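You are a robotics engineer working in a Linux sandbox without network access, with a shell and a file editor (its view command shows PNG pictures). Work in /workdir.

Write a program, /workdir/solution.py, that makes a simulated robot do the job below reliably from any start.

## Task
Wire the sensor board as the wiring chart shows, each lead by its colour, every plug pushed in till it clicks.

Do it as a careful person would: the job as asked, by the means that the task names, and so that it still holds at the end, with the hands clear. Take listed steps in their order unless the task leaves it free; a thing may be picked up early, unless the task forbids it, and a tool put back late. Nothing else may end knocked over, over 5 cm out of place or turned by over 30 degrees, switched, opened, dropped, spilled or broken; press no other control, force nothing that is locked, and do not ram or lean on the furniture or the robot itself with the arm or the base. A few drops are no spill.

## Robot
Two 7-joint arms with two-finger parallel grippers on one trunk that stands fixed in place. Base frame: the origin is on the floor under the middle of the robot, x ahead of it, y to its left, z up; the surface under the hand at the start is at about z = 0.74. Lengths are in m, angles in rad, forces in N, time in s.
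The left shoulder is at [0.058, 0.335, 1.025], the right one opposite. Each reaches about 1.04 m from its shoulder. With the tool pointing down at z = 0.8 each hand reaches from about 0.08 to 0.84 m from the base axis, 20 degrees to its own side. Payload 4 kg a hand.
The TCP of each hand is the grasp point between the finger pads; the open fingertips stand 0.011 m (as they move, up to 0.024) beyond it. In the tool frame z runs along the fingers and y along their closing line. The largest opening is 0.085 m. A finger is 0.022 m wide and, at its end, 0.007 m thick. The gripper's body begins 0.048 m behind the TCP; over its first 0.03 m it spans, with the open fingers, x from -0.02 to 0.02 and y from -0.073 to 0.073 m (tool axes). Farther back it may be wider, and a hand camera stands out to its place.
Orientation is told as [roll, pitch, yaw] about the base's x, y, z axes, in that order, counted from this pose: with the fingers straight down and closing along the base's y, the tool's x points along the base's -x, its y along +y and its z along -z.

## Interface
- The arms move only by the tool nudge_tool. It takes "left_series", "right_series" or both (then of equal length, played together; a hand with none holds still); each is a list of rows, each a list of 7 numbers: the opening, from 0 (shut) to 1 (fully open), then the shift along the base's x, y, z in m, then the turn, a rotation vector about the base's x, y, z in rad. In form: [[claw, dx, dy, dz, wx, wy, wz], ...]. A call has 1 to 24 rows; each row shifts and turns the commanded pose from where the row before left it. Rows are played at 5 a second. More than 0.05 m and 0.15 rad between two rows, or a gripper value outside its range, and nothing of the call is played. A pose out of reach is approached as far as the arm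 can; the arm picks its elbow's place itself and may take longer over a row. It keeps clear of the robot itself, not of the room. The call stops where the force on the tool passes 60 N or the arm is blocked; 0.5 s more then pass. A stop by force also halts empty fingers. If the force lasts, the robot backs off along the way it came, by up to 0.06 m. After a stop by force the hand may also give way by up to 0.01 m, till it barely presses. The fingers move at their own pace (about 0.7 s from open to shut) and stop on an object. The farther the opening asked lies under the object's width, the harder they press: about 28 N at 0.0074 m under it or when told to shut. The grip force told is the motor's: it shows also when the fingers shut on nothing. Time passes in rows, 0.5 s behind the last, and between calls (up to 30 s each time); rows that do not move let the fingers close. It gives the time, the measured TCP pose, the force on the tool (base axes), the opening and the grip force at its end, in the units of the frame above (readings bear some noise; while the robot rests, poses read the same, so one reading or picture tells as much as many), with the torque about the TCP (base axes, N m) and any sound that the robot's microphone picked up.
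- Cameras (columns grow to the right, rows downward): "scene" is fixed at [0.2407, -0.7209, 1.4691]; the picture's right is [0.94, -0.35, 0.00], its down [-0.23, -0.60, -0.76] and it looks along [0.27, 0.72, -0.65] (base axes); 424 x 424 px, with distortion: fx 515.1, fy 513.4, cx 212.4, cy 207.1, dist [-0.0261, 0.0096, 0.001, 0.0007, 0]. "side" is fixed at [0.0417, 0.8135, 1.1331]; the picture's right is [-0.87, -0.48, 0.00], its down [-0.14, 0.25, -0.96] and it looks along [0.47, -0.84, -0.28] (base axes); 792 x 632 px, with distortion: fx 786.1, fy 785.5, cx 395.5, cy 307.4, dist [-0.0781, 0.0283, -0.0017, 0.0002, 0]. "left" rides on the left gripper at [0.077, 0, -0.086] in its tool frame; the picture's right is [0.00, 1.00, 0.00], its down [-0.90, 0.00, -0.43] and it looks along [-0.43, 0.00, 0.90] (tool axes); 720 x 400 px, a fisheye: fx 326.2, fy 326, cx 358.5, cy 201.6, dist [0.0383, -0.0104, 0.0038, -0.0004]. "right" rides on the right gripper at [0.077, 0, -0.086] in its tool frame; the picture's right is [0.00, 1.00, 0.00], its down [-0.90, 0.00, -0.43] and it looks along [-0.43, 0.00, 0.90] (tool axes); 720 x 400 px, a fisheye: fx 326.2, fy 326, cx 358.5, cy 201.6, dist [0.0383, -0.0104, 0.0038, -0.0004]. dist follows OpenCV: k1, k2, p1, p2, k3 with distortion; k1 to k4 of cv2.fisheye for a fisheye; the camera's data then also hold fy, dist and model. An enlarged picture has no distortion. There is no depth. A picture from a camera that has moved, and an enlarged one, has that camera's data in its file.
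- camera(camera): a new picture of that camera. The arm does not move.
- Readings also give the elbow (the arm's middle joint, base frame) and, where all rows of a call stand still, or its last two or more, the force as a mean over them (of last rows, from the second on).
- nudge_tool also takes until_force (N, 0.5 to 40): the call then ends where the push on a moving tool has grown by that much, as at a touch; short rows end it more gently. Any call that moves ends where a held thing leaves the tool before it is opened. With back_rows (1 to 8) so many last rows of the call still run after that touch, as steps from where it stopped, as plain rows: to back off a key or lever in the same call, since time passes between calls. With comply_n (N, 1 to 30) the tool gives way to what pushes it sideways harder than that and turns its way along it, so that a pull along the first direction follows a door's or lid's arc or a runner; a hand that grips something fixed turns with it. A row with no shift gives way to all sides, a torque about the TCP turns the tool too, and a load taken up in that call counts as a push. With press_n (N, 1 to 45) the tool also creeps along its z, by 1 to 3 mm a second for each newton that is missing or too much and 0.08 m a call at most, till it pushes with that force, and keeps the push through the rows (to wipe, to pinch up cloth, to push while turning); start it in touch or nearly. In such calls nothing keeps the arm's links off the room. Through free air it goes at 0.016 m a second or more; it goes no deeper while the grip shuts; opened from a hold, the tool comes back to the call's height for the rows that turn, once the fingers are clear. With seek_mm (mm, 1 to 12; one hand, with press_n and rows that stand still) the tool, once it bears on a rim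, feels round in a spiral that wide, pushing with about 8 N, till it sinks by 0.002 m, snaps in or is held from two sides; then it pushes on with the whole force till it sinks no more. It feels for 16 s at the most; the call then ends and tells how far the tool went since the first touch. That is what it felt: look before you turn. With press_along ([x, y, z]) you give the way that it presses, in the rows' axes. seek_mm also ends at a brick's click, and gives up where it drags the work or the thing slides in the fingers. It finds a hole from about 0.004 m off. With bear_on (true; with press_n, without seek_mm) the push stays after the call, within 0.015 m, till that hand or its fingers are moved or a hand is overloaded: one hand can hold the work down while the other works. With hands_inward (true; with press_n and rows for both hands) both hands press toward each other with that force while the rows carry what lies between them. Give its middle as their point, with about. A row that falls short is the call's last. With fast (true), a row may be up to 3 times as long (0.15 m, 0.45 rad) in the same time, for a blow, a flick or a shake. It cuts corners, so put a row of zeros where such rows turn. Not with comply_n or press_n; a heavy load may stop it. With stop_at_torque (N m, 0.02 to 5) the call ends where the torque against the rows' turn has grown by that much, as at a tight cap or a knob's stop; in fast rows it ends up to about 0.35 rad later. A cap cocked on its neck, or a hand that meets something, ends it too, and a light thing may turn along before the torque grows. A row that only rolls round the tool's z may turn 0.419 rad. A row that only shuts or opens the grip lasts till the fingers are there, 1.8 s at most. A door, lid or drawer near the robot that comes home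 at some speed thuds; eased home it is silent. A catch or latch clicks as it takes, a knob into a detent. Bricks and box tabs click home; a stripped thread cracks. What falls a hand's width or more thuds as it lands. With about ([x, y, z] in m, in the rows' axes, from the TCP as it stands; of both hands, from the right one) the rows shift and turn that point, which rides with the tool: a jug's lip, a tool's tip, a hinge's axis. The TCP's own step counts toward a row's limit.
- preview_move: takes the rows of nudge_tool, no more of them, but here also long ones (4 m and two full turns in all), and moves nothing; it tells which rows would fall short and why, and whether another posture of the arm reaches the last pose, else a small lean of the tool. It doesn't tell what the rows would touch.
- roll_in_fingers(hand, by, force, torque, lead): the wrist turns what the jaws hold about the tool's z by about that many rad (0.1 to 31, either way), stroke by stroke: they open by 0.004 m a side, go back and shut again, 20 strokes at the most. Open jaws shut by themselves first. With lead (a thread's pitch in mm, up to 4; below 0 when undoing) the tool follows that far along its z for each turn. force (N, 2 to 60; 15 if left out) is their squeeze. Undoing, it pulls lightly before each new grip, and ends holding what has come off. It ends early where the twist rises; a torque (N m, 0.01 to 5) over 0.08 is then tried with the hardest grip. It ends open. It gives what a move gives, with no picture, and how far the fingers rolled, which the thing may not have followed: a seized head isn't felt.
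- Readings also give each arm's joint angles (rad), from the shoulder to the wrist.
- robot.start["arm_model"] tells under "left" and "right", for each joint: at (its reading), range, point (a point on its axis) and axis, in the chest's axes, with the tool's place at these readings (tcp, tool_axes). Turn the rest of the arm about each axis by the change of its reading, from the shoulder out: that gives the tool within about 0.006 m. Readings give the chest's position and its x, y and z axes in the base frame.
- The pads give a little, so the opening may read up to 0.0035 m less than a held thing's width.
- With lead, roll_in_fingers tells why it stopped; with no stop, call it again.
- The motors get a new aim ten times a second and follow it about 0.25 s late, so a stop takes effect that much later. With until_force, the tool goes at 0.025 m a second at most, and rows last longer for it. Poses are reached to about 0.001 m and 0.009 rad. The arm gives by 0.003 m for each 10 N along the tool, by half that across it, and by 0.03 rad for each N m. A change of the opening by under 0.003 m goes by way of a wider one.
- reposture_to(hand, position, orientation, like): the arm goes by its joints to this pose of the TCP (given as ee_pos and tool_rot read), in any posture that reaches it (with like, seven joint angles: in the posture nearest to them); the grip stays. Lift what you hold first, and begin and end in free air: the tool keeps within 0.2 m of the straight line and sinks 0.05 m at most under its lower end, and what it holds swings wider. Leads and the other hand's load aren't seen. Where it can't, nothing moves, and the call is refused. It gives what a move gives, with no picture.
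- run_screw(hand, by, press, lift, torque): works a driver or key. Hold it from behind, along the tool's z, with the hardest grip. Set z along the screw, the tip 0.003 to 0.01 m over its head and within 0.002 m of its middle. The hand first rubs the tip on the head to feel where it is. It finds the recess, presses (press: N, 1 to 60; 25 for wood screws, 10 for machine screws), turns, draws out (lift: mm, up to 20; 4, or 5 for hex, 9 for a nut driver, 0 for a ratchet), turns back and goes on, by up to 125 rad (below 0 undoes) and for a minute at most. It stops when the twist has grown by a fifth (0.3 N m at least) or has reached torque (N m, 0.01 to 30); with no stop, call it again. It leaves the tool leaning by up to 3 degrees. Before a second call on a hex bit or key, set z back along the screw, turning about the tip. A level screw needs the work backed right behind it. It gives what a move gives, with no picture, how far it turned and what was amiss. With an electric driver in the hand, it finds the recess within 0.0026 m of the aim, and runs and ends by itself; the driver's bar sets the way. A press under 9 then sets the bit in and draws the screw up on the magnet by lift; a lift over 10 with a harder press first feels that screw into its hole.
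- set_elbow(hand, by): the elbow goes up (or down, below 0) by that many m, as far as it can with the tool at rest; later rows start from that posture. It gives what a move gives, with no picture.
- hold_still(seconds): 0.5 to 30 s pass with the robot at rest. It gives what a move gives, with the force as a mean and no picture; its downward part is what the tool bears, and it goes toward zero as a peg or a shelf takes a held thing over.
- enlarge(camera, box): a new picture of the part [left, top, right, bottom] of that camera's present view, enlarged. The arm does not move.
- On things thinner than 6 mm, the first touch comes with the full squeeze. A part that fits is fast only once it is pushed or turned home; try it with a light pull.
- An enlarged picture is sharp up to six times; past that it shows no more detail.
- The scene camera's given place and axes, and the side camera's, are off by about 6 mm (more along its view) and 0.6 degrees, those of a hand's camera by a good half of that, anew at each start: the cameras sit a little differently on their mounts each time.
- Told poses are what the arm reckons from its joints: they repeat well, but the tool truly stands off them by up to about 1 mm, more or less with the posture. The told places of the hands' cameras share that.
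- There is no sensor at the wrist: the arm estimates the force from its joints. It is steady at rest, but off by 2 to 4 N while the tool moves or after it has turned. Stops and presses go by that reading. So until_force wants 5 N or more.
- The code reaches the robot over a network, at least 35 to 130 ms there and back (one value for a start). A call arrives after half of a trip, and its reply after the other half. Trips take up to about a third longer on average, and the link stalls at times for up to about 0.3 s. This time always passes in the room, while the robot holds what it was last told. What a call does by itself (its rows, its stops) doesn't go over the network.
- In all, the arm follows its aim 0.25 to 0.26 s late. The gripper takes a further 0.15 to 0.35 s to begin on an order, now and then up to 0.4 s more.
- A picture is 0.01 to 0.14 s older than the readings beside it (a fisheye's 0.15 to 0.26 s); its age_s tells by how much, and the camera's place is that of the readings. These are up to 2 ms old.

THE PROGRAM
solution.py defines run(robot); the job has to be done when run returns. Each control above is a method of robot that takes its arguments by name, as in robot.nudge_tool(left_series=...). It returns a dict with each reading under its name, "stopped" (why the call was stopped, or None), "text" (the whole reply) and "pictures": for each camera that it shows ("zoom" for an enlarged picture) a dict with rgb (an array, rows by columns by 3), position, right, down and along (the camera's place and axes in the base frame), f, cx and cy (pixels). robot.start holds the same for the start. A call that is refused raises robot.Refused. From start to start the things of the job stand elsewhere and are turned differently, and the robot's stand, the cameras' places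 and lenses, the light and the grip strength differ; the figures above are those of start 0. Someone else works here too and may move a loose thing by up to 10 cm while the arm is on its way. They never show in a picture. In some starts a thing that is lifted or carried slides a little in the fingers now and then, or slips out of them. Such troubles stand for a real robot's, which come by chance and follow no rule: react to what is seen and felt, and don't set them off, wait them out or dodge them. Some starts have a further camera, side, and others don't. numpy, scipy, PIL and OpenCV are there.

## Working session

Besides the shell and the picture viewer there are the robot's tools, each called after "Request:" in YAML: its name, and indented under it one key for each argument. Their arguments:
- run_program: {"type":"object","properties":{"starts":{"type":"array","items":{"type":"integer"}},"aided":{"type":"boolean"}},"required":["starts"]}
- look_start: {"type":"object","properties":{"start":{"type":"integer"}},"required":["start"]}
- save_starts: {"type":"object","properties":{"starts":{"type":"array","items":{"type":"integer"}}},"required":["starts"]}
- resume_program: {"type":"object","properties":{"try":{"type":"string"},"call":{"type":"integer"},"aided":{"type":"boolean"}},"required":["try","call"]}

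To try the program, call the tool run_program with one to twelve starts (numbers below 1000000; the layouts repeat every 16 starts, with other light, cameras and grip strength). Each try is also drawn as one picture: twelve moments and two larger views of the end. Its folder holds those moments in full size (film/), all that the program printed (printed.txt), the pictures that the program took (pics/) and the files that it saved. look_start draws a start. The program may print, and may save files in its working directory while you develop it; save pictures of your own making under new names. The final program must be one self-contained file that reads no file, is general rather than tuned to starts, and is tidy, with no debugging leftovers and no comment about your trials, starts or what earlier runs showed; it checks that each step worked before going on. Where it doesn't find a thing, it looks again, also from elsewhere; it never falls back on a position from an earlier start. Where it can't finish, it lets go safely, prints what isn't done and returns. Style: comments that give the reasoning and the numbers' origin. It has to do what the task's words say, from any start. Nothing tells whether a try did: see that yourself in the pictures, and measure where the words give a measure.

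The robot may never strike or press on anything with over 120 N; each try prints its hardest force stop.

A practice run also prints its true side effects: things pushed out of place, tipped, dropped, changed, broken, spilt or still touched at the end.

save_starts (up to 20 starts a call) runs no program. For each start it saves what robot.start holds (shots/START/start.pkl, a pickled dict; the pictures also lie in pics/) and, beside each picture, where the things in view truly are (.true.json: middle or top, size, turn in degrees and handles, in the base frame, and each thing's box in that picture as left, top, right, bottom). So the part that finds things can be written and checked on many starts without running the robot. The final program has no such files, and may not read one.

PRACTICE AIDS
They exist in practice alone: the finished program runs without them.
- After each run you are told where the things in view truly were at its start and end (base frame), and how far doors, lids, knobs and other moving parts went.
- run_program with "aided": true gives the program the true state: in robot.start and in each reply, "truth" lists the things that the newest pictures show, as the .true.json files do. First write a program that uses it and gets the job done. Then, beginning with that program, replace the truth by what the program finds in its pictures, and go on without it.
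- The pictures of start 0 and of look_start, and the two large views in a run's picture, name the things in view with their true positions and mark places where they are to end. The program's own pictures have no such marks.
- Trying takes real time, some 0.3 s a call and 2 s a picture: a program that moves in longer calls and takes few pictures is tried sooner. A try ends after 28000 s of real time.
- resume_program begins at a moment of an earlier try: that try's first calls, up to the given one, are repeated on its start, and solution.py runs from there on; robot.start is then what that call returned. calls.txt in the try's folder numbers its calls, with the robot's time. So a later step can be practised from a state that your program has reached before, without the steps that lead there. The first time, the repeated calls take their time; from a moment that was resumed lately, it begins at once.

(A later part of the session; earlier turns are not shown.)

Request:
run_program:
  starts: [100,101,102,103,104,105,106,107,108,109,110,111]

```text
start 100: the program ran to its end; ended at 908 s after 464 calls; force stops 0; side effects: none; picture: runs/020_start100/film.png
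truly, at the start (base frame, m): yellow lead middle [0.467, 0.256, 0.743]; yellow plug middle [0.405, 0.089, 0.747], turned 162.0 degrees; yellow plug middle [0.449, 0.096, 0.747], turned 165.0 degrees; purple lead middle [0.405, -0.24, 0.743]; purple plug middle [0.346, -0.08, 0.747], turned -167.0 degrees; purple plug middle [0.387, -0.071, 0.747], turned -168.0 degrees; blue lead middle [0.533, 0.373, 0.744]; blue plug middle [0.535, 0.215, 0.748], turned 15.0 degrees; blue plug middle [0.564, 0.197, 0.747], turned 3.0 degrees; green lead middle [0.368, 0.33, 0.743]; green plug middle [0.314, 0.169, 0.747], turned 168.0 degrees; green plug middle [0.355, 0.16, 0.747], turned 168.0 degrees; orange lead middle [0.536, -0.202, 0.743]; orange plug middle [0.518, -0.033, 0.747], turned 179.0 degrees; orange plug middle [0.56, -0.033, 0.747], turned 178.0 degrees
truly, at the end (base frame, m): yellow lead middle [0.454, 0.243, 0.761]; yellow plug middle [0.593, 0.067, 0.79], turned -89.0 degrees; yellow plug middle [0.593, 0.425, 0.789], turned 139.0 degrees; purple lead middle [0.439, 0.136, 0.759]; purple plug middle [0.593, 0.271, 0.789], turned -87.0 degrees; purple plug middle [0.593, -0.001, 0.79], turned -54.0 degrees; blue lead middle [0.442, -0.001, 0.758]; blue plug middle [0.593, -0.14, 0.79], turned 88.0 degrees; blue plug middle [0.593, 0.135, 0.79], turned 101.0 degrees; green lead middle [0.433, -0.133, 0.759]; green plug middle [0.593, -0.235, 0.789], turned -97.0 degrees; green plug middle [0.593, -0.035, 0.789], turned -136.0 degrees; orange lead middle [0.457, -0.148, 0.756]; orange plug middle [0.593, 0.033, 0.789], turned 73.0 degrees; orange plug middle [0.593, -0.33, 0.789], turned -76.0 degrees
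4p 4~151 4d 1d 1p 6p [140R] [153W] 6d 5p 5d [221R] [230R] [239R] [248R] [261W] 3~119 [289R] [298P] 3~91 3p 3d [377home 3d] [400home 5d] [423home 1d] [445home 6d] All leads are plugged in.
real s 897

start 101: the program ran to its end; ended at 666 s after 319 calls; force stops 0; side effects: none; picture: runs/020_start101/film.png
truly, at the start (base frame, m): yellow lead middle [0.459, 0.175, 0.747]; yellow plug middle [0.5, 0.013, 0.747], turned -158.0 degrees; yellow plug middle [0.539, 0.029, 0.747], turned -158.0 degrees; purple lead middle [0.414, -0.296, 0.743]; purple plug middle [0.443, -0.127, 0.747], turned 163.0 degrees; purple plug middle [0.483, -0.139, 0.747], turned 162.0 degrees; blue lead middle [0.576, 0.261, 0.744]; blue plug middle [0.621, 0.098, 0.747], turned -160.0 degrees; blue plug middle [0.66, 0.112, 0.747], turned -157.0 degrees; green lead middle [0.489, 0.283, 0.744]; green plug middle [0.417, 0.129, 0.747], turned 162.0 degrees; green plug middle [0.458, 0.115, 0.747], turned 162.0 degrees; orange lead middle [0.647, -0.287, 0.743]; orange plug middle [0.608, -0.121, 0.747], turned -174.0 degrees; orange plug middle [0.65, -0.117, 0.747], turned -175.0 degrees
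truly, at the end (base frame, m): yellow lead middle [0.552, 0.193, 0.762]; yellow plug middle [0.693, 0.017, 0.79], turned -100.0 degrees; yellow plug middle [0.693, 0.375, 0.79], turned 94.0 degrees; purple lead middle [0.54, 0.076, 0.759]; purple plug middle [0.693, 0.22, 0.789], turned -76.0 degrees; purple plug middle [0.693, -0.051, 0.79], turned 85.0 degrees; blue lead middle [0.562, -0.051, 0.76]; blue plug middle [0.693, 0.085, 0.791], turned 16.0 degrees; blue plug middle [0.693, -0.19, 0.79], turned 93.0 degrees; green lead middle [0.619, -0.206, 0.758]; green plug middle [0.693, -0.085, 0.789], turned -103.0 degrees; green plug middle [0.693, -0.285, 0.789], turned -95.0 degrees; orange lead middle [0.556, -0.195, 0.759]; orange plug middle [0.693, -0.017, 0.79], turned -85.0 degrees; orange plug middle [0.693, -0.379, 0.79], turned 90.0 degrees
4p 4d [68slip] 1d 1p [124slip] 3p 3d 6p [198R] [211W] [225W] 6~127 6d 5p 5d All leads are plugged in.
real s 695

start 102: the program ran to its end; ended at 486 s after 240 calls; force stops 0; side effects: none; picture: runs/020_start102/film.png
truly, at the start (base frame, m): yellow lead middle [0.389, 0.198, 0.743]; yellow plug middle [0.417, 0.029, 0.747], turned -164.0 degrees; yellow plug middle [0.458, 0.041, 0.747], turned -164.0 degrees; purple lead middle [0.429, -0.225, 0.743]; purple plug middle [0.351, -0.073, 0.747], turned -160.0 degrees; purple plug middle [0.391, -0.058, 0.747], turned -161.0 degrees; blue lead middle [0.552, 0.292, 0.743]; blue plug middle [0.518, 0.133, 0.747], turned -21.0 degrees; blue plug middle [0.557, 0.119, 0.747], turned -20.0 degrees; green lead middle [0.256, 0.315, 0.721]; green plug middle [0.302, 0.154, 0.747], turned -152.0 degrees; green plug middle [0.339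, 0.175, 0.747], turned -151.0 degrees; orange lead middle [0.559, -0.226, 0.743]; orange plug middle [0.513, -0.065, 0.747], turned -168.0 degrees; orange plug middle [0.554, -0.055, 0.747], turned -168.0 degrees
truly, at the end (base frame, m): yellow lead middle [0.455, 0.195, 0.761]; yellow plug middle [0.593, 0.017, 0.79], turned 108.0 degrees; yellow plug middle [0.593, 0.375, 0.79], turned -96.0 degrees; purple lead middle [0.439, 0.088, 0.762]; purple plug middle [0.593, 0.22, 0.79], turned 86.0 degrees; purple plug middle [0.593, -0.051, 0.791], turned 102.0 degrees; blue lead middle [0.444, -0.074, 0.761]; blue plug middle [0.593, -0.19, 0.79], turned 90.0 degrees; blue plug middle [0.593, 0.085, 0.79], turned -100.0 degrees; green lead middle [0.446, -0.166, 0.779]; green plug middle [0.593, -0.285, 0.789], turned -89.0 degrees; green plug middle [0.593, -0.085, 0.79], turned -90.0 degrees; orange lead middle [0.452, -0.194, 0.759]; orange plug middle [0.593, -0.017, 0.79], turned 66.0 degrees; orange plug middle [0.594, -0.38, 0.79], turned 75.0 degrees
4p 4d 6p 6d 1d 1p 3p 3d [182R] 5d 5p All leads are plugged in.
real s 520

start 103: the program ran to its end; ended at 491 s after 251 calls; force stops 0; side effects: none; picture: runs/020_start103/film.png
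truly, at the start (base frame, m): yellow lead middle [0.376, 0.292, 0.743]; yellow plug middle [0.403, 0.125, 0.747], turned -164.0 degrees; yellow plug middle [0.444, 0.134, 0.747], turned -164.0 degrees; purple lead middle [0.444, -0.13, 0.743]; purple plug middle [0.361, 0.021, 0.747], turned -160.0 degrees; purple plug middle [0.401, 0.034, 0.747], turned -158.0 degrees; blue lead middle [0.53, 0.282, 0.743]; blue plug middle [0.501, 0.114, 0.747], turned -3.0 degrees; blue plug middle [0.543, 0.112, 0.747], turned -2.0 degrees; green lead middle [0.29, 0.417, 0.743]; green plug middle [0.31, 0.235, 0.747], turned -170.0 degrees; green plug middle [0.347, 0.276, 0.748], turned -179.0 degrees; orange lead middle [0.432, -0.266, 0.745]; orange plug middle [0.501, -0.11, 0.748], turned 157.0 degrees; orange plug middle [0.527, -0.126, 0.748], turned -43.0 degrees; wiring chart middle [0.83, 0.04, 0.903], turned -98.0 degrees
truly, at the end (base frame, m): yellow lead middle [0.481, 0.245, 0.762]; yellow plug middle [0.593, 0.425, 0.79], turned 96.0 degrees; yellow plug middle [0.593, 0.067, 0.79], turned -111.0 degrees; purple lead middle [0.448, 0.134, 0.768]; purple plug middle [0.593, -0.001, 0.789], turned -33.0 degrees; purple plug middle [0.593, 0.27, 0.789], turned 89.0 degrees; blue lead middle [0.446, -0.007, 0.758]; blue plug middle [0.593, -0.14, 0.789], turned -97.0 degrees; blue plug middle [0.593, 0.135, 0.789], turned 99.0 degrees; green lead middle [0.446, -0.131, 0.76]; green plug middle [0.593, -0.035, 0.789], turned -103.0 degrees; green plug middle [0.593, -0.235, 0.789], turned 102.0 degrees; orange lead middle [0.456, -0.149, 0.757]; orange plug middle [0.593, 0.033, 0.789], turned 70.0 degrees; orange plug middle [0.593, -0.33, 0.789], turned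 62.0 degrees
4p 4d 6p 6d 1d 1p 3p 3d 5p 5d [233home 5d] All leads are plugged in.
real s 519

start 104: the program ran to its end; ended at 1188 s after 561 calls; force stops 0; side effects: none; picture: runs/020_start104/film.png
truly, at the start (base frame, m): yellow lead middle [0.588, 0.217, 0.745]; yellow plug middle [0.518, 0.063, 0.747], turned -21.0 degrees; yellow plug middle [0.564, 0.048, 0.747], turned -12.0 degrees; purple lead middle [0.387, -0.323, 0.742]; purple plug middle [0.43, -0.157, 0.747], turned -22.0 degrees; purple plug middle [0.469, -0.173, 0.747], turned -22.0 degrees; blue lead middle [0.57, 0.224, 0.745]; blue plug middle [0.641, 0.073, 0.747], turned -161.0 degrees; blue plug middle [0.673, 0.089, 0.747], turned -146.0 degrees; green lead middle [0.526, 0.266, 0.747]; green plug middle [0.401, 0.154, 0.748], turned 128.0 degrees; green plug middle [0.439, 0.125, 0.747], turned 154.0 degrees; orange lead middle [0.667, -0.313, 0.743]; orange plug middle [0.622, -0.163, 0.747], turned -148.0 degrees; orange plug middle [0.657, -0.14, 0.747], turned -149.0 degrees
truly, at the end (base frame, m): yellow lead middle [0.559, 0.149, 0.77]; yellow plug middle [0.692, -0.032, 0.79], turned 81.0 degrees; yellow plug middle [0.693, 0.325, 0.791], turned -91.0 degrees; purple lead middle [0.55, 0.034, 0.772]; purple plug middle [0.693, 0.17, 0.791], turned -89.0 degrees; purple plug middle [0.693, -0.101, 0.789], turned -103.0 degrees; blue lead middle [0.581, -0.128, 0.774]; blue plug middle [0.693, 0.035, 0.789], turned 92.0 degrees; blue plug middle [0.693, -0.24, 0.789], turned 90.0 degrees; green lead middle [0.582, -0.224, 0.766]; green plug middle [0.692, -0.134, 0.79], turned -90.0 degrees; green plug middle [0.693, -0.335, 0.789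], turned -87.0 degrees; orange lead middle [0.557, -0.236, 0.761]; orange plug middle [0.693, -0.067, 0.79], turned 84.0 degrees; orange plug middle [0.694, -0.43, 0.79], turned 79.0 degrees
4p 4d 6p [90R] [99R] [108R] 6~402 6~314 6~411 6~424 [195D] [209D] [219R] 6~468 6~259 6~270 [292P] 1~93 3p 3d [359R] [392NC] 6~70 6d 1p 1d [487P] 5~106 5p 5d All leads are plugged in.
real s 1284

start 105: the program ran to its end; ended at 1196 s after 534 calls; force stops 0; side effects: none; picture: runs/020_start105/film.png
truly, at the start (base frame, m): yellow lead middle [0.501, 0.23, 0.743]; yellow plug middle [0.414, 0.083, 0.747], turned 156.0 degrees; yellow plug middle [0.452, 0.066, 0.747], turned 156.0 degrees; purple lead middle [0.35, -0.167, 0.743]; purple plug middle [0.37, 0.003, 0.747], turned 166.0 degrees; purple plug middle [0.411, -0.007, 0.747], turned 165.0 degrees; blue lead middle [0.56, 0.243, 0.744]; blue plug middle [0.506, 0.086, 0.747], turned -18.0 degrees; blue plug middle [0.545, 0.073, 0.747], turned -18.0 degrees; green lead middle [0.336, 0.284, 0.743]; green plug middle [0.321, 0.114, 0.747], turned -178.0 degrees; green plug middle [0.363, 0.116, 0.747], turned -178.0 degrees; orange lead middle [0.455, -0.346, 0.743]; orange plug middle [0.502, -0.182, 0.747], turned 157.0 degrees; orange plug middle [0.541, -0.198, 0.747], turned 156.0 degrees; wiring chart middle [0.807, 0.074, 0.903], turned -87.0 degrees
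truly, at the end (base frame, m): yellow lead middle [0.456, 0.182, 0.764]; yellow plug middle [0.593, 0.017, 0.79], turned -92.0 degrees; yellow plug middle [0.593, 0.375, 0.789], turned 99.0 degrees; purple lead middle [0.447, 0.119, 0.762]; purple plug middle [0.593, 0.22, 0.789], turned -73.0 degrees; purple plug middle [0.593, -0.051, 0.79], turned 89.0 degrees; blue lead middle [0.445, -0.079, 0.76]; blue plug middle [0.593, -0.19, 0.79], turned 99.0 degrees; blue plug middle [0.593, 0.085, 0.79], turned 91.0 degrees; green lead middle [0.459, -0.14, 0.763]; green plug middle [0.593, -0.285, 0.79], turned -90.0 degrees; green plug middle [0.593, -0.085, 0.789], turned 101.0 degrees; orange lead middle [0.456, -0.199, 0.757]; orange plug middle [0.593, -0.017, 0.789], turned -60.0 degrees; orange plug middle [0.593, -0.38, 0.789], turned 38.0 degrees
4p 4~88 4d 6p 6~256 6~198 6~236 6~253 6~205 6~251 6~234 6~332 6~189 1d 1p [312caught] 6~150 6~171 5d 5p 6~227 6d [420R] [429R] 3~167 [456R] 3p 3d [515home 6p] All leads are plugged in.
real s 1327

start 106: the program ran to its end; ended at 1996 s after 958 calls; force stops 0; side effects: sensor purple lead a on the floor; sensor purple lead b on the floor; picture: runs/020_start106/film.png
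truly, at the start (base frame, m): yellow lead middle [0.495, 0.28, 0.744]; yellow plug middle [0.442, 0.116, 0.747], turned 172.0 degrees; yellow plug middle [0.478, 0.113, 0.747], turned 171.0 degrees; purple lead middle [0.469, -0.197, 0.745]; purple plug middle [0.366, -0.06, 0.747], turned -149.0 degrees; purple plug middle [0.403, -0.04, 0.747], turned -151.0 degrees; blue lead middle [0.545, 0.258, 0.744]; blue plug middle [0.529, 0.091, 0.747], turned -6.0 degrees; blue plug middle [0.567, 0.088, 0.747], turned 2.0 degrees; green lead middle [0.356, 0.366, 0.743]; green plug middle [0.386, 0.198, 0.747], turned -163.0 degrees; green plug middle [0.427, 0.21, 0.747], turned -163.0 degrees; orange lead middle [0.487, -0.178, 0.744]; orange plug middle [0.535, -0.016, 0.747], turned -15.0 degrees; orange plug middle [0.573, -0.03, 0.747], turned -21.0 degrees
truly, at the end (base frame, m): yellow lead middle [0.503, 0.243, 0.768]; yellow plug middle [0.643, 0.067, 0.79], turned -93.0 degrees; yellow plug middle [0.643, 0.425, 0.789], turned 90.0 degrees; purple lead middle [0.119, -0.326, 0.004]; purple plug middle [0.275, -0.393, 0.008], turned 73.0 degrees; purple plug middle [0.283, -0.357, 0.008], turned 80.0 degrees; blue lead middle [0.49, -0.002, 0.759]; blue plug middle [0.643, -0.14, 0.789], turned -101.0 degrees; blue plug middle [0.643, 0.135, 0.789], turned 98.0 degrees; green lead middle [0.494, -0.134, 0.762]; green plug middle [0.643, -0.035, 0.789], turned 167.0 degrees; green plug middle [0.643, -0.235, 0.79], turned 106.0 degrees; orange lead middle [0.505, -0.147, 0.757]; orange plug middle [0.643, 0.033, 0.79], turned -86.0 degrees; orange plug middle [0.643, -0.33, 0.789], turned 80.0 degrees
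4p 4~70 4d 1p [107MB] 1d 6p 6d [181R] [190R] [202D] 3~137 [230R] [239R] 3~118 [266R] 3~90 [293R] [302R] 3~72 [329R] 3~131 [356R] [365R] 3~116 [392R] [401R] [410R] [419R] [428R] 3~100 [455R] [464R] [473R] 3~83 [500R] [509R] [518R] 3~87 [545R] [554R] [563R] [572R] 3~142 [600R] [609R] [618R] [627R] [636R] [645R] [654R] [666D] [676R] [685R] [697D] [710D] 3~172 [738R] [747R] [756R] [765R] [774R] [783R] [792R] [801R] [810R] [819R] [828R] [837R] [846R] [855R] [864R] [876D] [886R] 3~114 3p 3d [948-] [952-] [956-] Not done: port 5, the device for port 5.
real s 1687

start 107: the program ran to its end; ended at 924 s after 587 calls; force stops 0; side effects: sensor purple lead a on the floor; sensor purple lead b on the floor; picture: runs/020_start107/film.png
truly, at the start (base frame, m): yellow lead middle [0.398, 0.266, 0.745]; yellow plug middle [0.434, 0.102, 0.748], turned -135.0 degrees; yellow plug middle [0.469, 0.109, 0.747], turned 10.0 degrees; purple lead middle [0.387, -0.337, 0.744]; purple plug middle [0.339, -0.172, 0.747], turned -171.0 degrees; purple plug middle [0.38, -0.167, 0.747], turned -175.0 degrees; blue lead middle [0.577, 0.216, 0.743]; blue plug middle [0.519, 0.068, 0.747], turned -34.0 degrees; blue plug middle [0.554, 0.045, 0.747], turned -33.0 degrees; green lead middle [0.432, 0.217, 0.743]; green plug middle [0.312, 0.095, 0.747], turned -30.0 degrees; green plug middle [0.348, 0.074, 0.747], turned 159.0 degrees; orange lead middle [0.457, -0.254, 0.744]; orange plug middle [0.496, -0.089, 0.747], turned -16.0 degrees; orange plug middle [0.535, -0.101, 0.747], turned -22.0 degrees; wiring chart middle [0.808, -0.105, 0.903], turned -94.0 degrees
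truly, at the end (base frame, m): yellow lead middle [0.48, 0.145, 0.762]; yellow plug middle [0.593, 0.325, 0.789], turned -107.0 degrees; yellow plug middle [0.593, -0.033, 0.79], turned 149.0 degrees; purple lead middle [0.214, -0.466, 0.003]; purple plug middle [0.25, -0.298, 0.008], turned -37.0 degrees; purple plug middle [0.395, -0.395, 0.008], turned -66.0 degrees; blue lead middle [0.461, -0.099, 0.76]; blue plug middle [0.593, 0.035, 0.789], turned -172.0 degrees; blue plug middle [0.593, -0.24, 0.79], turned -108.0 degrees; green lead middle [0.433, -0.242, 0.759]; green plug middle [0.593, -0.335, 0.789], turned 94.0 degrees; green plug middle [0.593, -0.135, 0.789], turned -108.0 degrees; orange lead middle [0.455, -0.248, 0.758]; orange plug middle [0.593, -0.067, 0.789], turned -84.0 degrees; orange plug middle [0.593, -0.43, 0.789], turned -42.0 degrees
4p 4d 1p 1d 3p 3d 6d 6p [182-] [186-] [194R] [203R] [208-] [216R] [221-] [225-] [233R] [238-] [242-] [250R] [255-] [259-] [263-] [267-] [271-] [275-] [283R] [288-] [292-] [296-] [300-] [304-] [308-] [312-] [320R] [329R] [334-] [338-] [346R] [351-] [359R] [368R] [373-] [381R] [390R] [395-] [403R] [408-] [412-] [420R] [425-] [429-] [437R] [446R] [451-] [455-] [459-] [463-] [467-] [471-] [475-] [483R] [488-] [492-] [500R] [505-] [509-] [517R] [526R] [531-] [539R] [548R] [553-] [557-] [561-] [565-] [569-] [573-] [577-] [585R] Not done: port 5, the device for port 5.
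real s 876

start 108: the program ran to its end; ended at 718 s after 352 calls; force stops 0; side effects: none; picture: runs/020_start108/film.png
truly, at the start (base frame, m): yellow lead middle [0.374, 0.301, 0.744]; yellow plug middle [0.377, 0.133, 0.747], turned 180.0 degrees; yellow plug middle [0.419, 0.14, 0.75], turned -55.0 degrees; purple lead middle [0.289, -0.265, 0.743]; purple plug middle [0.317, -0.097, 0.747], turned 163.0 degrees; purple plug middle [0.357, -0.109, 0.747], turned 163.0 degrees; blue lead middle [0.438, 0.156, 0.743]; blue plug middle [0.408, -0.01, 0.747], turned 29.0 degrees; blue plug middle [0.445, 0.01, 0.747], turned -161.0 degrees; green lead middle [0.26, 0.309, 0.743]; green plug middle [0.273, 0.136, 0.747], turned 3.0 degrees; green plug middle [0.312, 0.152, 0.747], turned 9.0 degrees; orange lead middle [0.53, -0.307, 0.743]; orange plug middle [0.476, -0.163, 0.747], turned -141.0 degrees; orange plug middle [0.509, -0.137, 0.747], turned -143.0 degrees; wiring chart middle [0.783, -0.092, 0.903], turned -86.0 degrees
truly, at the end (base frame, m): yellow lead middle [0.404, 0.147, 0.763]; yellow plug middle [0.543, 0.325, 0.79], turned 79.0 degrees; yellow plug middle [0.543, -0.033, 0.789], turned 76.0 degrees; purple lead middle [0.469, 0.062, 0.768]; purple plug middle [0.543, 0.17, 0.79], turned -77.0 degrees; purple plug middle [0.543, -0.101, 0.789], turned -88.0 degrees; blue lead middle [0.401, -0.118, 0.767]; blue plug middle [0.543, 0.035, 0.791], turned -95.0 degrees; blue plug middle [0.54, -0.239, 0.791], turned 95.0 degrees; green lead middle [0.383, -0.243, 0.777]; green plug middle [0.543, -0.335, 0.789], turned -95.0 degrees; green plug middle [0.544, -0.135, 0.79], turned 88.0 degrees; orange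 lead middle [0.409, -0.233, 0.759]; orange plug middle [0.544, -0.067, 0.79], turned -85.0 degrees; orange plug middle [0.544, -0.43, 0.79], turned -78.0 degrees
[15FS] [22FS] 4p 4d 1p 1d 3p lead 1: has come out of port 1.
3d [179D] 1~122 1p 6d 6p [289NC] 5p 5d All leads are plugged in.
real s 862

start 109: the program ran to its end; ended at 686 s after 343 calls; force stops 0; side effects: none; picture: runs/020_start109/film.png
truly, at the start (base frame, m): yellow lead middle [0.542, 0.124, 0.743]; yellow plug middle [0.452, -0.021, 0.747], turned 155.0 degrees; yellow plug middle [0.491, -0.039, 0.747], turned 155.0 degrees; purple lead middle [0.433, -0.412, 0.743]; purple plug middle [0.407, -0.243, 0.747], turned -178.0 degrees; purple plug middle [0.449, -0.242, 0.747], turned -179.0 degrees; blue lead middle [0.611, 0.136, 0.744]; blue plug middle [0.563, -0.025, 0.747], turned -14.0 degrees; blue plug middle [0.604, -0.035, 0.747], turned -14.0 degrees; green lead middle [0.444, 0.203, 0.743]; green plug middle [0.356, 0.056, 0.747], turned 156.0 degrees; green plug middle [0.395, 0.039, 0.747], turned 156.0 degrees; orange lead middle [0.515, -0.323, 0.743]; orange plug middle [0.486, -0.154, 0.747], turned -177.0 degrees; orange plug middle [0.528, -0.152, 0.747], turned -178.0 degrees
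truly, at the end (base frame, m): yellow lead middle [0.509, 0.152, 0.768]; yellow plug middle [0.643, 0.325, 0.79], turned -92.0 degrees; yellow plug middle [0.643, -0.033, 0.79], turned -90.0 degrees; purple lead middle [0.489, 0.036, 0.761]; purple plug middle [0.643, 0.17, 0.79], turned 82.0 degrees; purple plug middle [0.643, -0.101, 0.79], turned 88.0 degrees; blue lead middle [0.489, -0.11, 0.759]; blue plug middle [0.643, -0.24, 0.789], turned 135.0 degrees; blue plug middle [0.643, 0.035, 0.789], turned -98.0 degrees; green lead middle [0.488, -0.223, 0.769]; green plug middle [0.643, -0.135, 0.79], turned -90.0 degrees; green plug middle [0.643, -0.334, 0.789], turned -142.0 degrees; orange lead middle [0.505, -0.247, 0.768]; orange plug middle [0.643, -0.068, 0.79], turned 90.0 degrees; orange plug middle [0.643, -0.429, 0.791], turned 87.0 degrees
1d 1p 4p 4d 6d 6p [144R] [158slip] 5p 5d [205R] 3~90 3p 3~84 3d [302home 1p] [324home 1d] All leads are plugged in.
real s 738

start 110: the program ran to its end; ended at 710 s after 335 calls; force stops 0; side effects: none; picture: runs/020_start110/film.png
truly, at the start (base frame, m): yellow lead middle [0.39, 0.115, 0.744]; yellow plug middle [0.39, -0.055, 0.747], turned 8.0 degrees; yellow plug middle [0.432, -0.051, 0.748], turned 8.0 degrees; purple lead middle [0.299, -0.303, 0.742]; purple plug middle [0.374, -0.15, 0.747], turned -34.0 degrees; purple plug middle [0.409, -0.173, 0.747], turned -34.0 degrees; blue lead middle [0.557, 0.211, 0.743]; blue plug middle [0.538, 0.05, 0.747], turned -15.0 degrees; blue plug middle [0.579, 0.039, 0.747], turned -14.0 degrees; green lead middle [0.352, 0.239, 0.743]; green plug middle [0.319, 0.072, 0.747], turned 176.0 degrees; green plug middle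 [0.361, 0.069, 0.748], turned -166.0 degrees; orange lead middle [0.576, -0.381, 0.743]; orange plug middle [0.541, -0.214, 0.747], turned -175.0 degrees; orange plug middle [0.583, -0.211, 0.747], turned -176.0 degrees
truly, at the end (base frame, m): yellow lead middle [0.478, 0.146, 0.767]; yellow plug middle [0.593, 0.325, 0.79], turned -98.0 degrees; yellow plug middle [0.593, -0.033, 0.79], turned -93.0 degrees; purple lead middle [0.443, 0.038, 0.772]; purple plug middle [0.593, -0.101, 0.79], turned -88.0 degrees; purple plug middle [0.593, 0.17, 0.789], turned 95.0 degrees; blue lead middle [0.448, -0.11, 0.774]; blue plug middle [0.593, 0.035, 0.79], turned -92.0 degrees; blue plug middle [0.593, -0.24, 0.79], turned 88.0 degrees; green lead middle [0.432, -0.245, 0.773]; green plug middle [0.593, -0.335, 0.789], turned -97.0 degrees; green plug middle [0.593, -0.135, 0.791], turned 92.0 degrees; orange lead middle [0.455, -0.247, 0.76]; orange plug middle [0.593, -0.067, 0.79], turned -70.0 degrees; orange plug middle [0.593, -0.429, 0.79], turned -24.0 degrees
4p 4d 1p [87R] [96R] [105R] 1~224 [140MB] 1d 6d 6p [213R] [222R] 3p 3d 5~82 5p 5d All leads are plugged in.
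real s 786

start 111: the program ran to its end; ended at 794 s after 413 calls; force stops 0; side effects: none; picture: runs/020_start111/film.png
truly, at the start (base frame, m): yellow lead middle [0.513, 0.122, 0.743]; yellow plug middle [0.46, -0.04, 0.747], turned 169.0 degrees; yellow plug middle [0.502, -0.048, 0.747], turned 169.0 degrees; purple lead middle [0.404, -0.343, 0.743]; purple plug middle [0.373, -0.175, 0.747], turned -177.0 degrees; purple plug middle [0.415, -0.173, 0.747], turned -177.0 degrees; blue lead middle [0.671, 0.146, 0.789]; blue plug middle [0.578, 0.04, 0.747], turned -30.0 degrees; blue plug middle [0.613, 0.02, 0.747], turned -30.0 degrees; green lead middle [0.363, 0.184, 0.743]; green plug middle [0.345, 0.014, 0.747], turned -179.0 degrees; green plug middle [0.387, 0.015, 0.747], turned -179.0 degrees; orange lead middle [0.611, -0.289, 0.743]; orange plug middle [0.585, -0.12, 0.747], turned -179.0 degrees; orange plug middle [0.627, -0.119, 0.747], turned -179.0 degrees
truly, at the end (base frame, m): yellow lead middle [0.506, 0.092, 0.759]; yellow plug middle [0.643, -0.083, 0.789], turned 91.0 degrees; yellow plug middle [0.643, 0.275, 0.79], turned 93.0 degrees; purple lead middle [0.488, -0.022, 0.771]; purple plug middle [0.643, 0.12, 0.789], turned -92.0 degrees; purple plug middle [0.643, -0.151, 0.79], turned -87.0 degrees; blue lead middle [0.524, -0.202, 0.773]; blue plug middle [0.643, -0.015, 0.79], turned 93.0 degrees; blue plug middle [0.643, -0.29, 0.79], turned -90.0 degrees; green lead middle [0.483, -0.283, 0.759]; green plug middle [0.643, -0.385, 0.789], turned -104.0 degrees; green plug middle [0.643, -0.185, 0.79], turned 115.0 degrees; orange lead middle [0.505, -0.301, 0.759]; orange plug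 middle [0.643, -0.118, 0.79], turned -77.0 degrees; orange plug middle [0.643, -0.48, 0.79], turned -71.0 degrees
4p 4d 6p [85R] [98W] 6~128 6d 1p [172MB] 1d 3p [233caught] 3~353 [249W] lead 3: has come out of port 3.
3~80 3p 3~114 3d 5p 5d [395home 5d] All leads are plugged in.
real s 857
```

```bash
cd /workdir && cat dev/tops.py | head -50; python3 dev/tops.py 020_start107 3 0 10; grep -n "table" runs/020_start107/trace.txt | head -14
```

```text
# tops.py RUN [cols]: stitched top view of every overview
import sys; sys.path[:0]=['/workdir/dev','/workdir/tmp']
from ov import *
ims=[]
last=None
for r,board,leads,sockets,plugged,views,n in steps(sys.argv[1]):
    if len(sys.argv)>3 and not int(sys.argv[3])<=n<=int(sys.argv[4]): continue
    vs=sorted(views(),key=lambda v:-board.leftward(v.origin))
    area=S.sheet(board.point(-.03,.66,.742),-board.left,-board.inward,1.32,.45,.0022)
    half=area.shape[1]//2; parts=[]
    for v,a in zip(vs,(area[:,:half],area[:,half:])):
        p=v.project(a).astype(np.float32); im=cv2.remap(v.picture['rgb'],p[...,0],p[...,1],cv2.INTER_LINEAR); parts.append(np.clip(im*(140/np.mean(r.grey['left' if v is vs[0] else 'right'])),0,255).astype(np.uint8))
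    im=np.ascontiguousarray(np.hstack(parts))
    if last is not None and np.abs(cv2.blur(im.astype(np.float32)-last,(3,3))).max(2).__gt__(40).sum()<60: continue
    last=im.astype(np.float32); cv2.putText(im,str(n),(2,200),0,.5,(255,255,0),1); ims.append(im)
c=int(sys.argv[2]) if len(sys.argv)>2 else 3
while len(ims)%c: ims.append(0*ims[0])
cv2.imwrite('/workdir/tmp/m.png',np.vstack([np.hstack(ims[i:i+c]) for i in range(0,len(ims),c)])[...,::-1])
35:   > table 1: 87/123/-126 51/101/-120 | 3: 141/163/-78 176/157/-72 | 4: 115/-47/72 76/-58/66 | 5: 232/-124/96 269/-131/102 | 6: 294/150/-126 259/130/-108
64:   > table 1: 86/124/-126 52/101/-126 | 3: 141/164/-78 175/158/-72 | 4: 158/-465/-84 | 6: 294/150/-126 259/129/-114
90:   > table 1: 87/124/-126 52/99/-126 | 3: 141/163/-78 176/156/-72 | 6: 294/149/-126 260/129/-114
119:   > table 1: 237/-275/-108 | 3: 143/163/-78 176/157/-72 | 6: 294/150/-126 259/130/-114
146:   > table 3: 142/163/-78 176/157/-72 | 6: 293/150/-126 258/130/-114
174:   > table 3: 200/306/84 | 6: 293/150/-126 262/126/-114
200:   > table 6: 277/168/-132
239:   > table 6: 169/50/72
265:   > table 
273:   > table 
281:   > table 
295:   > table 
309:   > table 
317:   > table Traceback (most recent call last):
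  File "/workdir/dev/tops.py", line 18, in <module>
    cv2.imwrite('/workdir/tmp/m.png',np.vstack([np.hstack(ims[i:i+c]) for i in range(0,len(ims),c)])[...,::-1])
                                     ~~~~~~~~~^^^^^^^^^^^^^^^^^^^^^^^^^^^^^^^^^^^^^^^^^^^^^^^^^^^^^^
    return _nx.concatenate(arrs, 0, dtype=dtype, casting=casting)
           ~~~~~~~~~~~~~~~^^^^^^^^^^^^^^^^^^^^^^^^^^^^^^^^^^^^^^^
ValueError: need at least one array to concatenate
```

View /workdir/tmp/m.png

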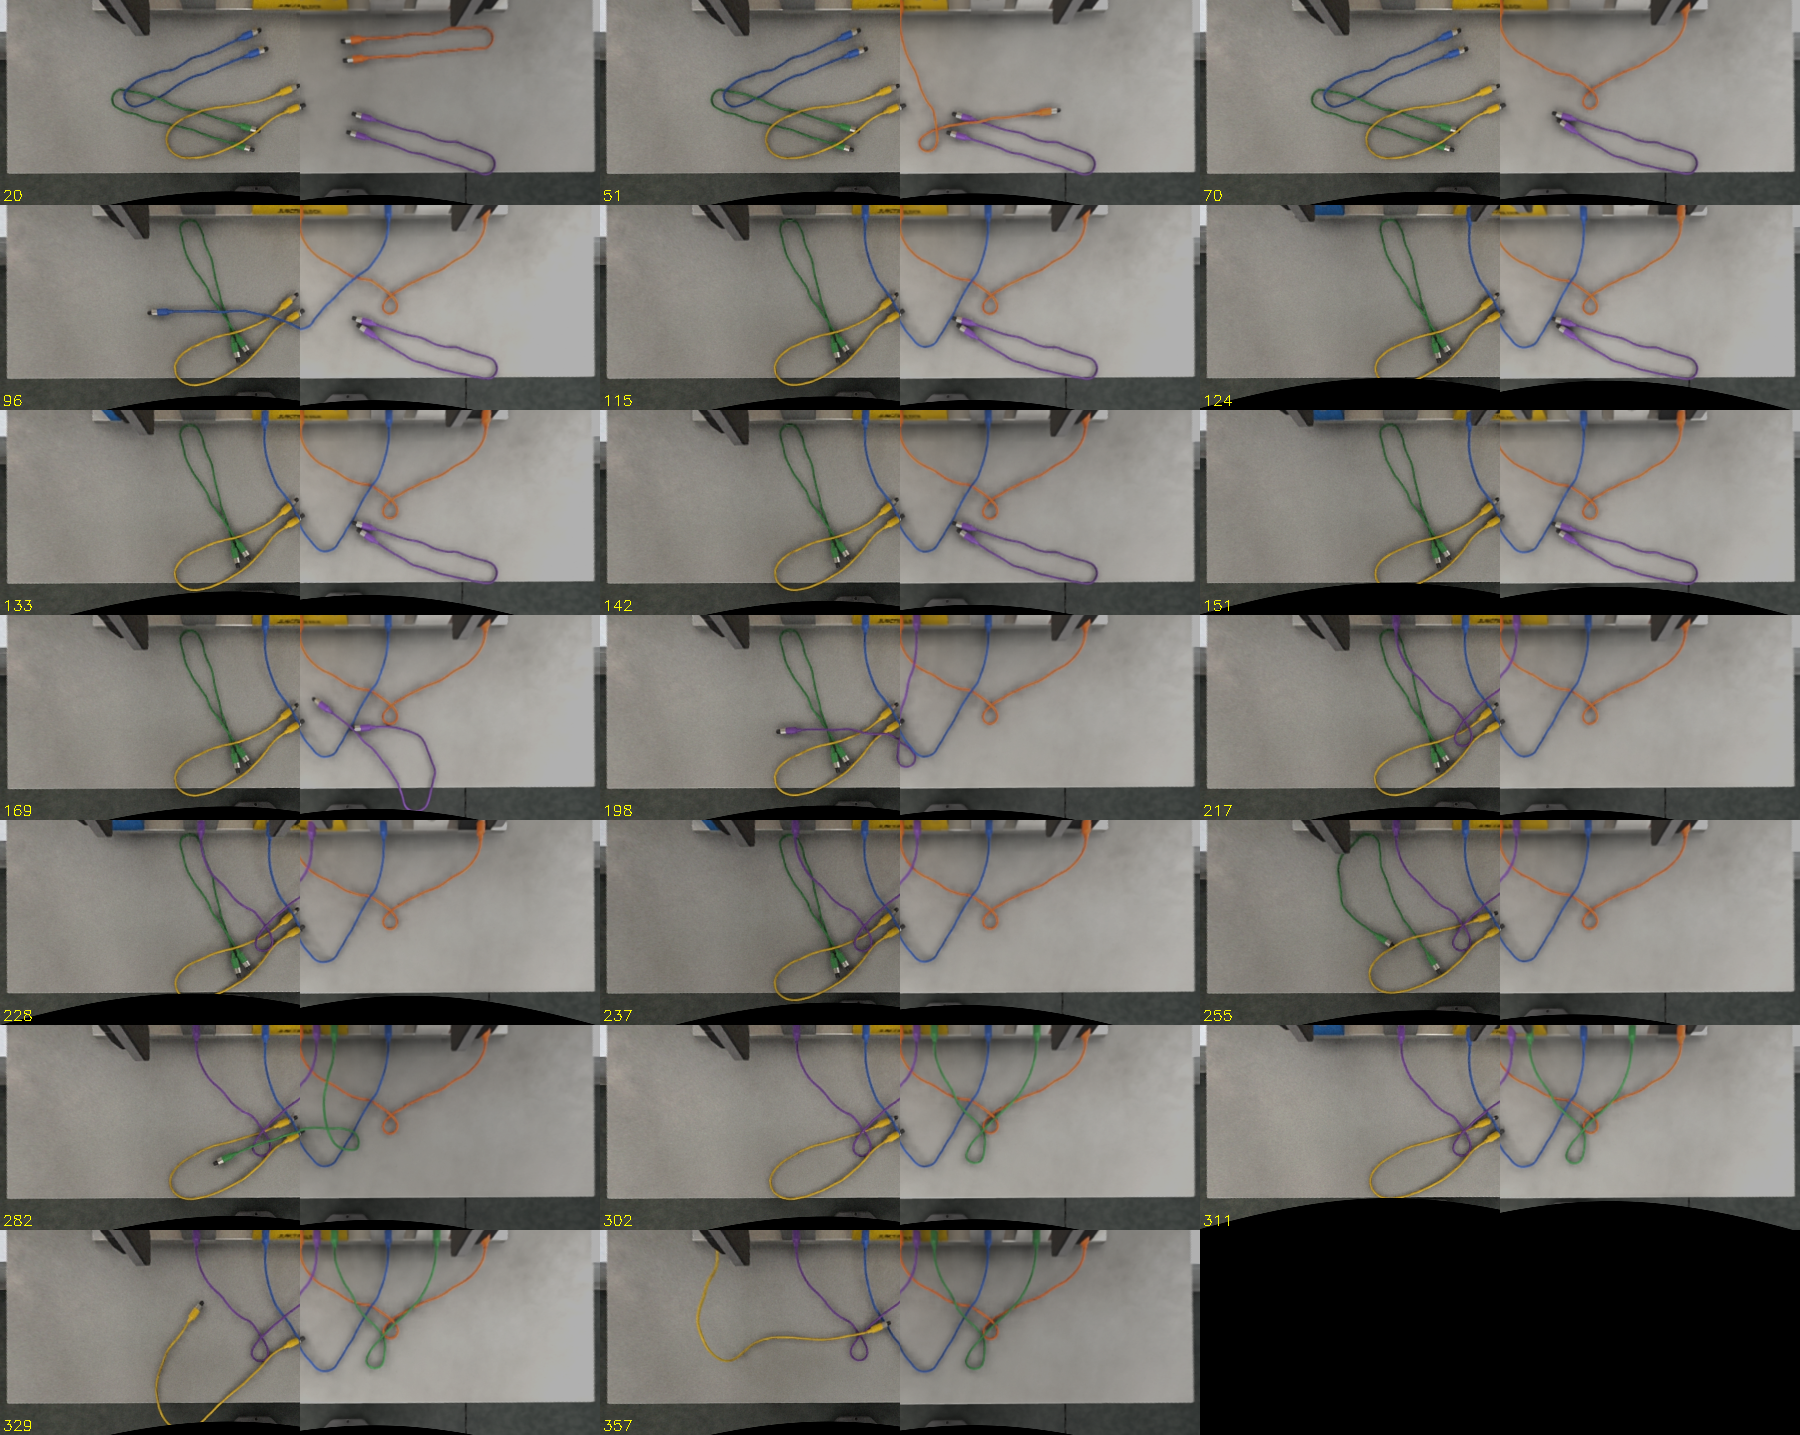

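```bash
cd /workdir && python3 dev/tops.py 020_start107 2 0 100; cp tmp/m.png tmp/m1.png;  python3 dev/tops.py 020_start106 2 0 260; sed -n 35,92p runs/020_start107/trace.txt | cut -c1-200
```

```text
   > table 1: 87/123/-126 51/101/-120 | 3: 141/163/-78 176/157/-72 | 4: 115/-47/72 76/-58/66 | 5: 232/-124/96 269/-131/102 | 6: 294/150/-126 259/130/-108
## plug_in [right, lead 4, Plug(tip [0.5044, -0.0662, 0.7475] yaw 72 pitch 0.0 sc 0.97), port 4, [0.4492, -0.5306, 0.7475]]
21 nudge l t65 [0.3193, 0.5603, 1.0999] [-0.0, 0.0, 0.0] F [0.0, -0.5, 1.1] op 0.0851 q [-1.7, 0.8, -1.9, 1.6, -2.4, -1.8, -0.2]
22 preview r every row is in reach
23 nudge r t68 [0.4921, -0.1011, 0.8209] [0.0, -0.19, 1.25] F [-0.9, -2.6, -0.3] op 0.0363 q [-0.3, 1.2, -1.5, 1.8, -1.9, -1.2, -0.2]
24 enlarge r
   > fit_lying_plug  = Plug(tip [0.5033, -0.0636, 0.7475] yaw 75 pitch 0.0 sc 1.00)
   > clutter 1 ooo
25 nudge r t70 [0.4921, -0.1011, 0.821] [0.0, -0.19, 1.26] F [-0.5, -2.7, -0.2] op 0.0224 q [-0.3, 1.2, -1.5, 1.8, -1.9, -1.2, -0.2]
26 nudge r t71 [0.4936, -0.0999, 0.7883] [0.0, -0.19, 1.3] F [-2.0, -2.3, 1.5] op 0.0224 q [-0.3, 1.3, -1.4, 1.8, -1.8, -1.2, -0.1]
27 nudge r t73 [0.4935, -0.1006, 0.7668] [0.0, -0.19, 1.3] F [0.3, -0.4, -1.4] op 0.0224 q [-0.3, 1.3, -1.4, 1.8, -1.8, -1.1, -0.2]
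## squeeze [right, lead 4, H([0.494, -0.096] yaw 75 s 0.034)]
28 nudge r t74 [0.4935, -0.1006, 0.767] [0.0, -0.19, 1.3] F [0.2, -1.0, -1.4] op 0.0145 q [-0.3, 1.3, -1.4, 1.8, -1.8, -1.1, -0.2]
29 nudge r t79 [0.4497, -0.1246, 1.367] [-0.0, -0.78, 0.5] F [1.7, -0.4, -3.9] op 0.0145 q [-0.8, 0.5, -2.2, 1.2, -2.2, -1.5, -0.6]
30 nudge r t85 [0.4618, -0.4079, 1.3458] [0.0, -0.68, -0.18] F [0.7, 1.1, -1.6] op 0.0145 q [-1.3, 0.6, -2.3, 1.2, -2.1, -1.8, -0.7] heard: thud, thud, thud
31 nudge r t90 [0.5051, -0.0681, 0.8372] [0.0, -0.19, 0.0] F [1.0, 1.5, -0.3] op 0.0145 q [-0.1, 1.0, -1.2, 1.7, -1.9, -1.2, -1.5]
32 nudge r t91 [0.5125, -0.069, 0.822] [0.0, -0.19, 0.0] F [0.6, 1.1, -1.3] op 0.0145 q [-0.1, 1.0, -1.2, 1.7, -1.9, -1.2, -1.5]
33 enlarge r
   > fit_held_plug  = Plug(tip [0.5509, -0.0689, 0.8023] yaw 0 pitch -0.5 sc 1.00)
   > sockets [(0.6, -0.1, 0.88)]
34 nudge r t93 [0.5653, -0.066, 0.8092] [-0.0, -0.2, -0.01] F [0.6, 1.5, -1.7] op 0.0145 q [-0.0, 1.1, -1.2, 1.5, -1.9, -1.2, -1.4]
35 nudge r t96 [0.5832, -0.0665, 0.8088] [-0.01, -0.19, -0.01] F [-0.1, -1.3, 1.9] op 0.0145 q [-0.0, 1.1, -1.1, 1.5, -1.9, -1.2, -1.3] heard: snap stopped in row 9 (right hand): the force on the tool
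PRINT lead 4: clicked into port 4.
36 nudge r t97 [0.5837, -0.0667, 0.8091] [-0.0, -0.2, -0.01] F [-0.2, -0.8, 0.6] op 0.0215 q [-0.0, 1.1, -1.1, 1.5, -1.9, -1.2, -1.4]
37 nudge r t99 [0.5535, -0.0669, 0.9387] [-0.0, -0.2, -0.01] F [1.1, -0.2, -0.5] op 0.0215 q [-0.1, 0.9, -1.3, 1.4, -2.1, -1.4, -1.3]
38 nudge r t101 [0.3666, -0.2107, 1.0638] [-0.0, 0.0, -0.0] F [0.1, 0.0, 1.5] op 0.0851 q [-0.7, 0.7, -1.8, 1.7, -2.5, -1.6, -1.2]
39 camera r
40 nudge l t104 [0.3659, 0.1084, 1.0636] [0.0, 0.0, -0.0] F [0.5, 0.8, 1.0] op 0.0851 q [-0.3, 0.5, -1.4, 1.6, -2.7, -1.5, -1.1]
41 camera l
   > table 1: 86/124/-126 52/101/-126 | 3: 141/164/-78 175/158/-72 | 4: 158/-465/-84 | 6: 294/150/-126 259/129/-114
## plug_in [right, lead 4, Plug(tip [0.4544, -0.5484, 0.7475] yaw -84 pitch 0.0 sc 0.81), the device for port 4, None]
42 nudge l t111 [0.3207, 0.56, 1.0998] [-0.0, 0.0, -0.0] F [0.4, 0.4, 1.4] op 0.0851 q [-1.7, 0.8, -1.9, 1.6, -2.4, -1.8, -0.2]
43 preview r every row is in reach
44 nudge r t114 [0.4505, -0.5104, 0.8213] [0.0, -0.19, -1.46] F [0.1, 2.3, 1.6] op 0.036 q [-1.0, 0.9, -1.1, 2.0, -2.0, -1.0, -2.1]
45 enlarge r
   > fit_lying_plug  = Plug(tip [0.4566, -0.5445, 0.7475] yaw -84 pitch 0.0 sc 1.00)
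   > clutter 1 ooo
46 nudge r t116 [0.4505, -0.5101, 0.8213] [0.0, -0.19, -1.46] F [-0.6, 2.5, 1.8] op 0.0221 q [-1.0, 0.9, -1.1, 2.0, -2.0, -1.0, -2.1]
47 nudge r t118 [0.4532, -0.5073, 0.7881] [-0.0, -0.19, -1.46] F [1.6, 0.1, 2.9] op 0.0221 q [-0.9, 0.9, -1.0, 2.0, -1.9, -1.0, -2.2]
48 nudge r t119 [0.4523, -0.5074, 0.7665] [-0.0, -0.2, -1.46] F [-1.4, -0.2, 0.1] op 0.0221 q [-0.9, 0.9, -1.0, 2.0, -1.9, -1.0, -2.3]
## squeeze [right, lead 4, H([0.453, -0.511] yaw -84 s 0.034)]
49 nudge r t120 [0.4522, -0.5074, 0.7664] [-0.0, -0.2, -1.46] F [-1.4, -0.1, 0.2] op 0.0149 q [-0.9, 0.9, -1.0, 2.0, -1.9, -1.0, -2.3]
50 nudge r t125 [0.5119, -0.4313, 0.8246] [0.0, -0.2, -0.0] F [-0.3, -0.6, -1.9] op 0.0152 q [-1.0, 1.1, -1.3, 1.9, -1.8, -1.1, -0.9]
51 enlarge r
   > fit_held_plug  = Plug(tip [0.5491, -0.4315, 0.805] yaw -0 pitch -1.8 sc 1.00)
   > sockets []
52 nudge r t127 [0.5665, -0.4307, 0.8085] [-0.0, -0.22, 0.01] F [-1.8, 0.0, -3.2] op 0.0149 q [-0.9, 1.1, -1.3, 1.8, -1.8, -1.1, -0.8]
53 nudge r t130 [0.584, -0.4301, 0.8081] [-0.01, -0.22, 0.01] F [-0.6, -0.3, -0.2] op 0.0149 q [-0.9, 1.1, -1.3, 1.7, -1.8, -1.1, -0.8] heard: snap stopped in row 9 (right hand): the force on the tool
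PRINT lead 4: clicked into the device for port 4.
54 nudge r t131 [0.5842, -0.4302, 0.8085] [-0.0, -0.23, 0.01] F [1.6, 1.0, 0.6] op 0.0215 q [-0.9, 1.1, -1.3, 1.7, -1.8, -1.1, -0.8]
55 nudge r t133 [0.5531, -0.431, 0.9372] [-0.0, -0.23, 0.0] F [0.2, -0.7, 1.2] op 0.0215 q [-1.0, 0.9, -1.5, 1.7, -2.0, -1.3, -0.7]
56 nudge r t136 [0.3657, -0.2112, 1.0635] [0.01, 0.0, -0.0] F [-0.1, -1.3, 0.9] op 0.0851 q [-0.7, 0.6, -1.7, 1.7, -2.6, -1.5, -1.0]
57 camera r
58 nudge l t140 [0.3649, 0.1106, 1.0633] [0.0, 0.0, -0.0] F [-0.7, 0.4, 1.1] op 0.0851 q [-0.3, 0.4, -1.4, 1.6, -2.7, -1.5, -1.1]
59 camera l
   > table 1: 87/124/-126 52/99/-126 | 3: 141/163/-78 176/156/-72 | 6: 294/149/-126 260/129/-114
## plug_in [right, lead 1, Plug(tip [0.5022, 0.0465, 0.7475] yaw -126 pitch 0.0 sc 0.98), port 1, [0.4192, -0.4306, 0.7475]]
60 nudge l t145 [0.3201, 0.559, 1.0996] [-0.0, 0.0, -0.0] F [0.1, 0.7, 1.2] op 0.0851 q [-1.7, 0.8, -1.9, 1.6, -2.4, -1.8, -0.2]
```

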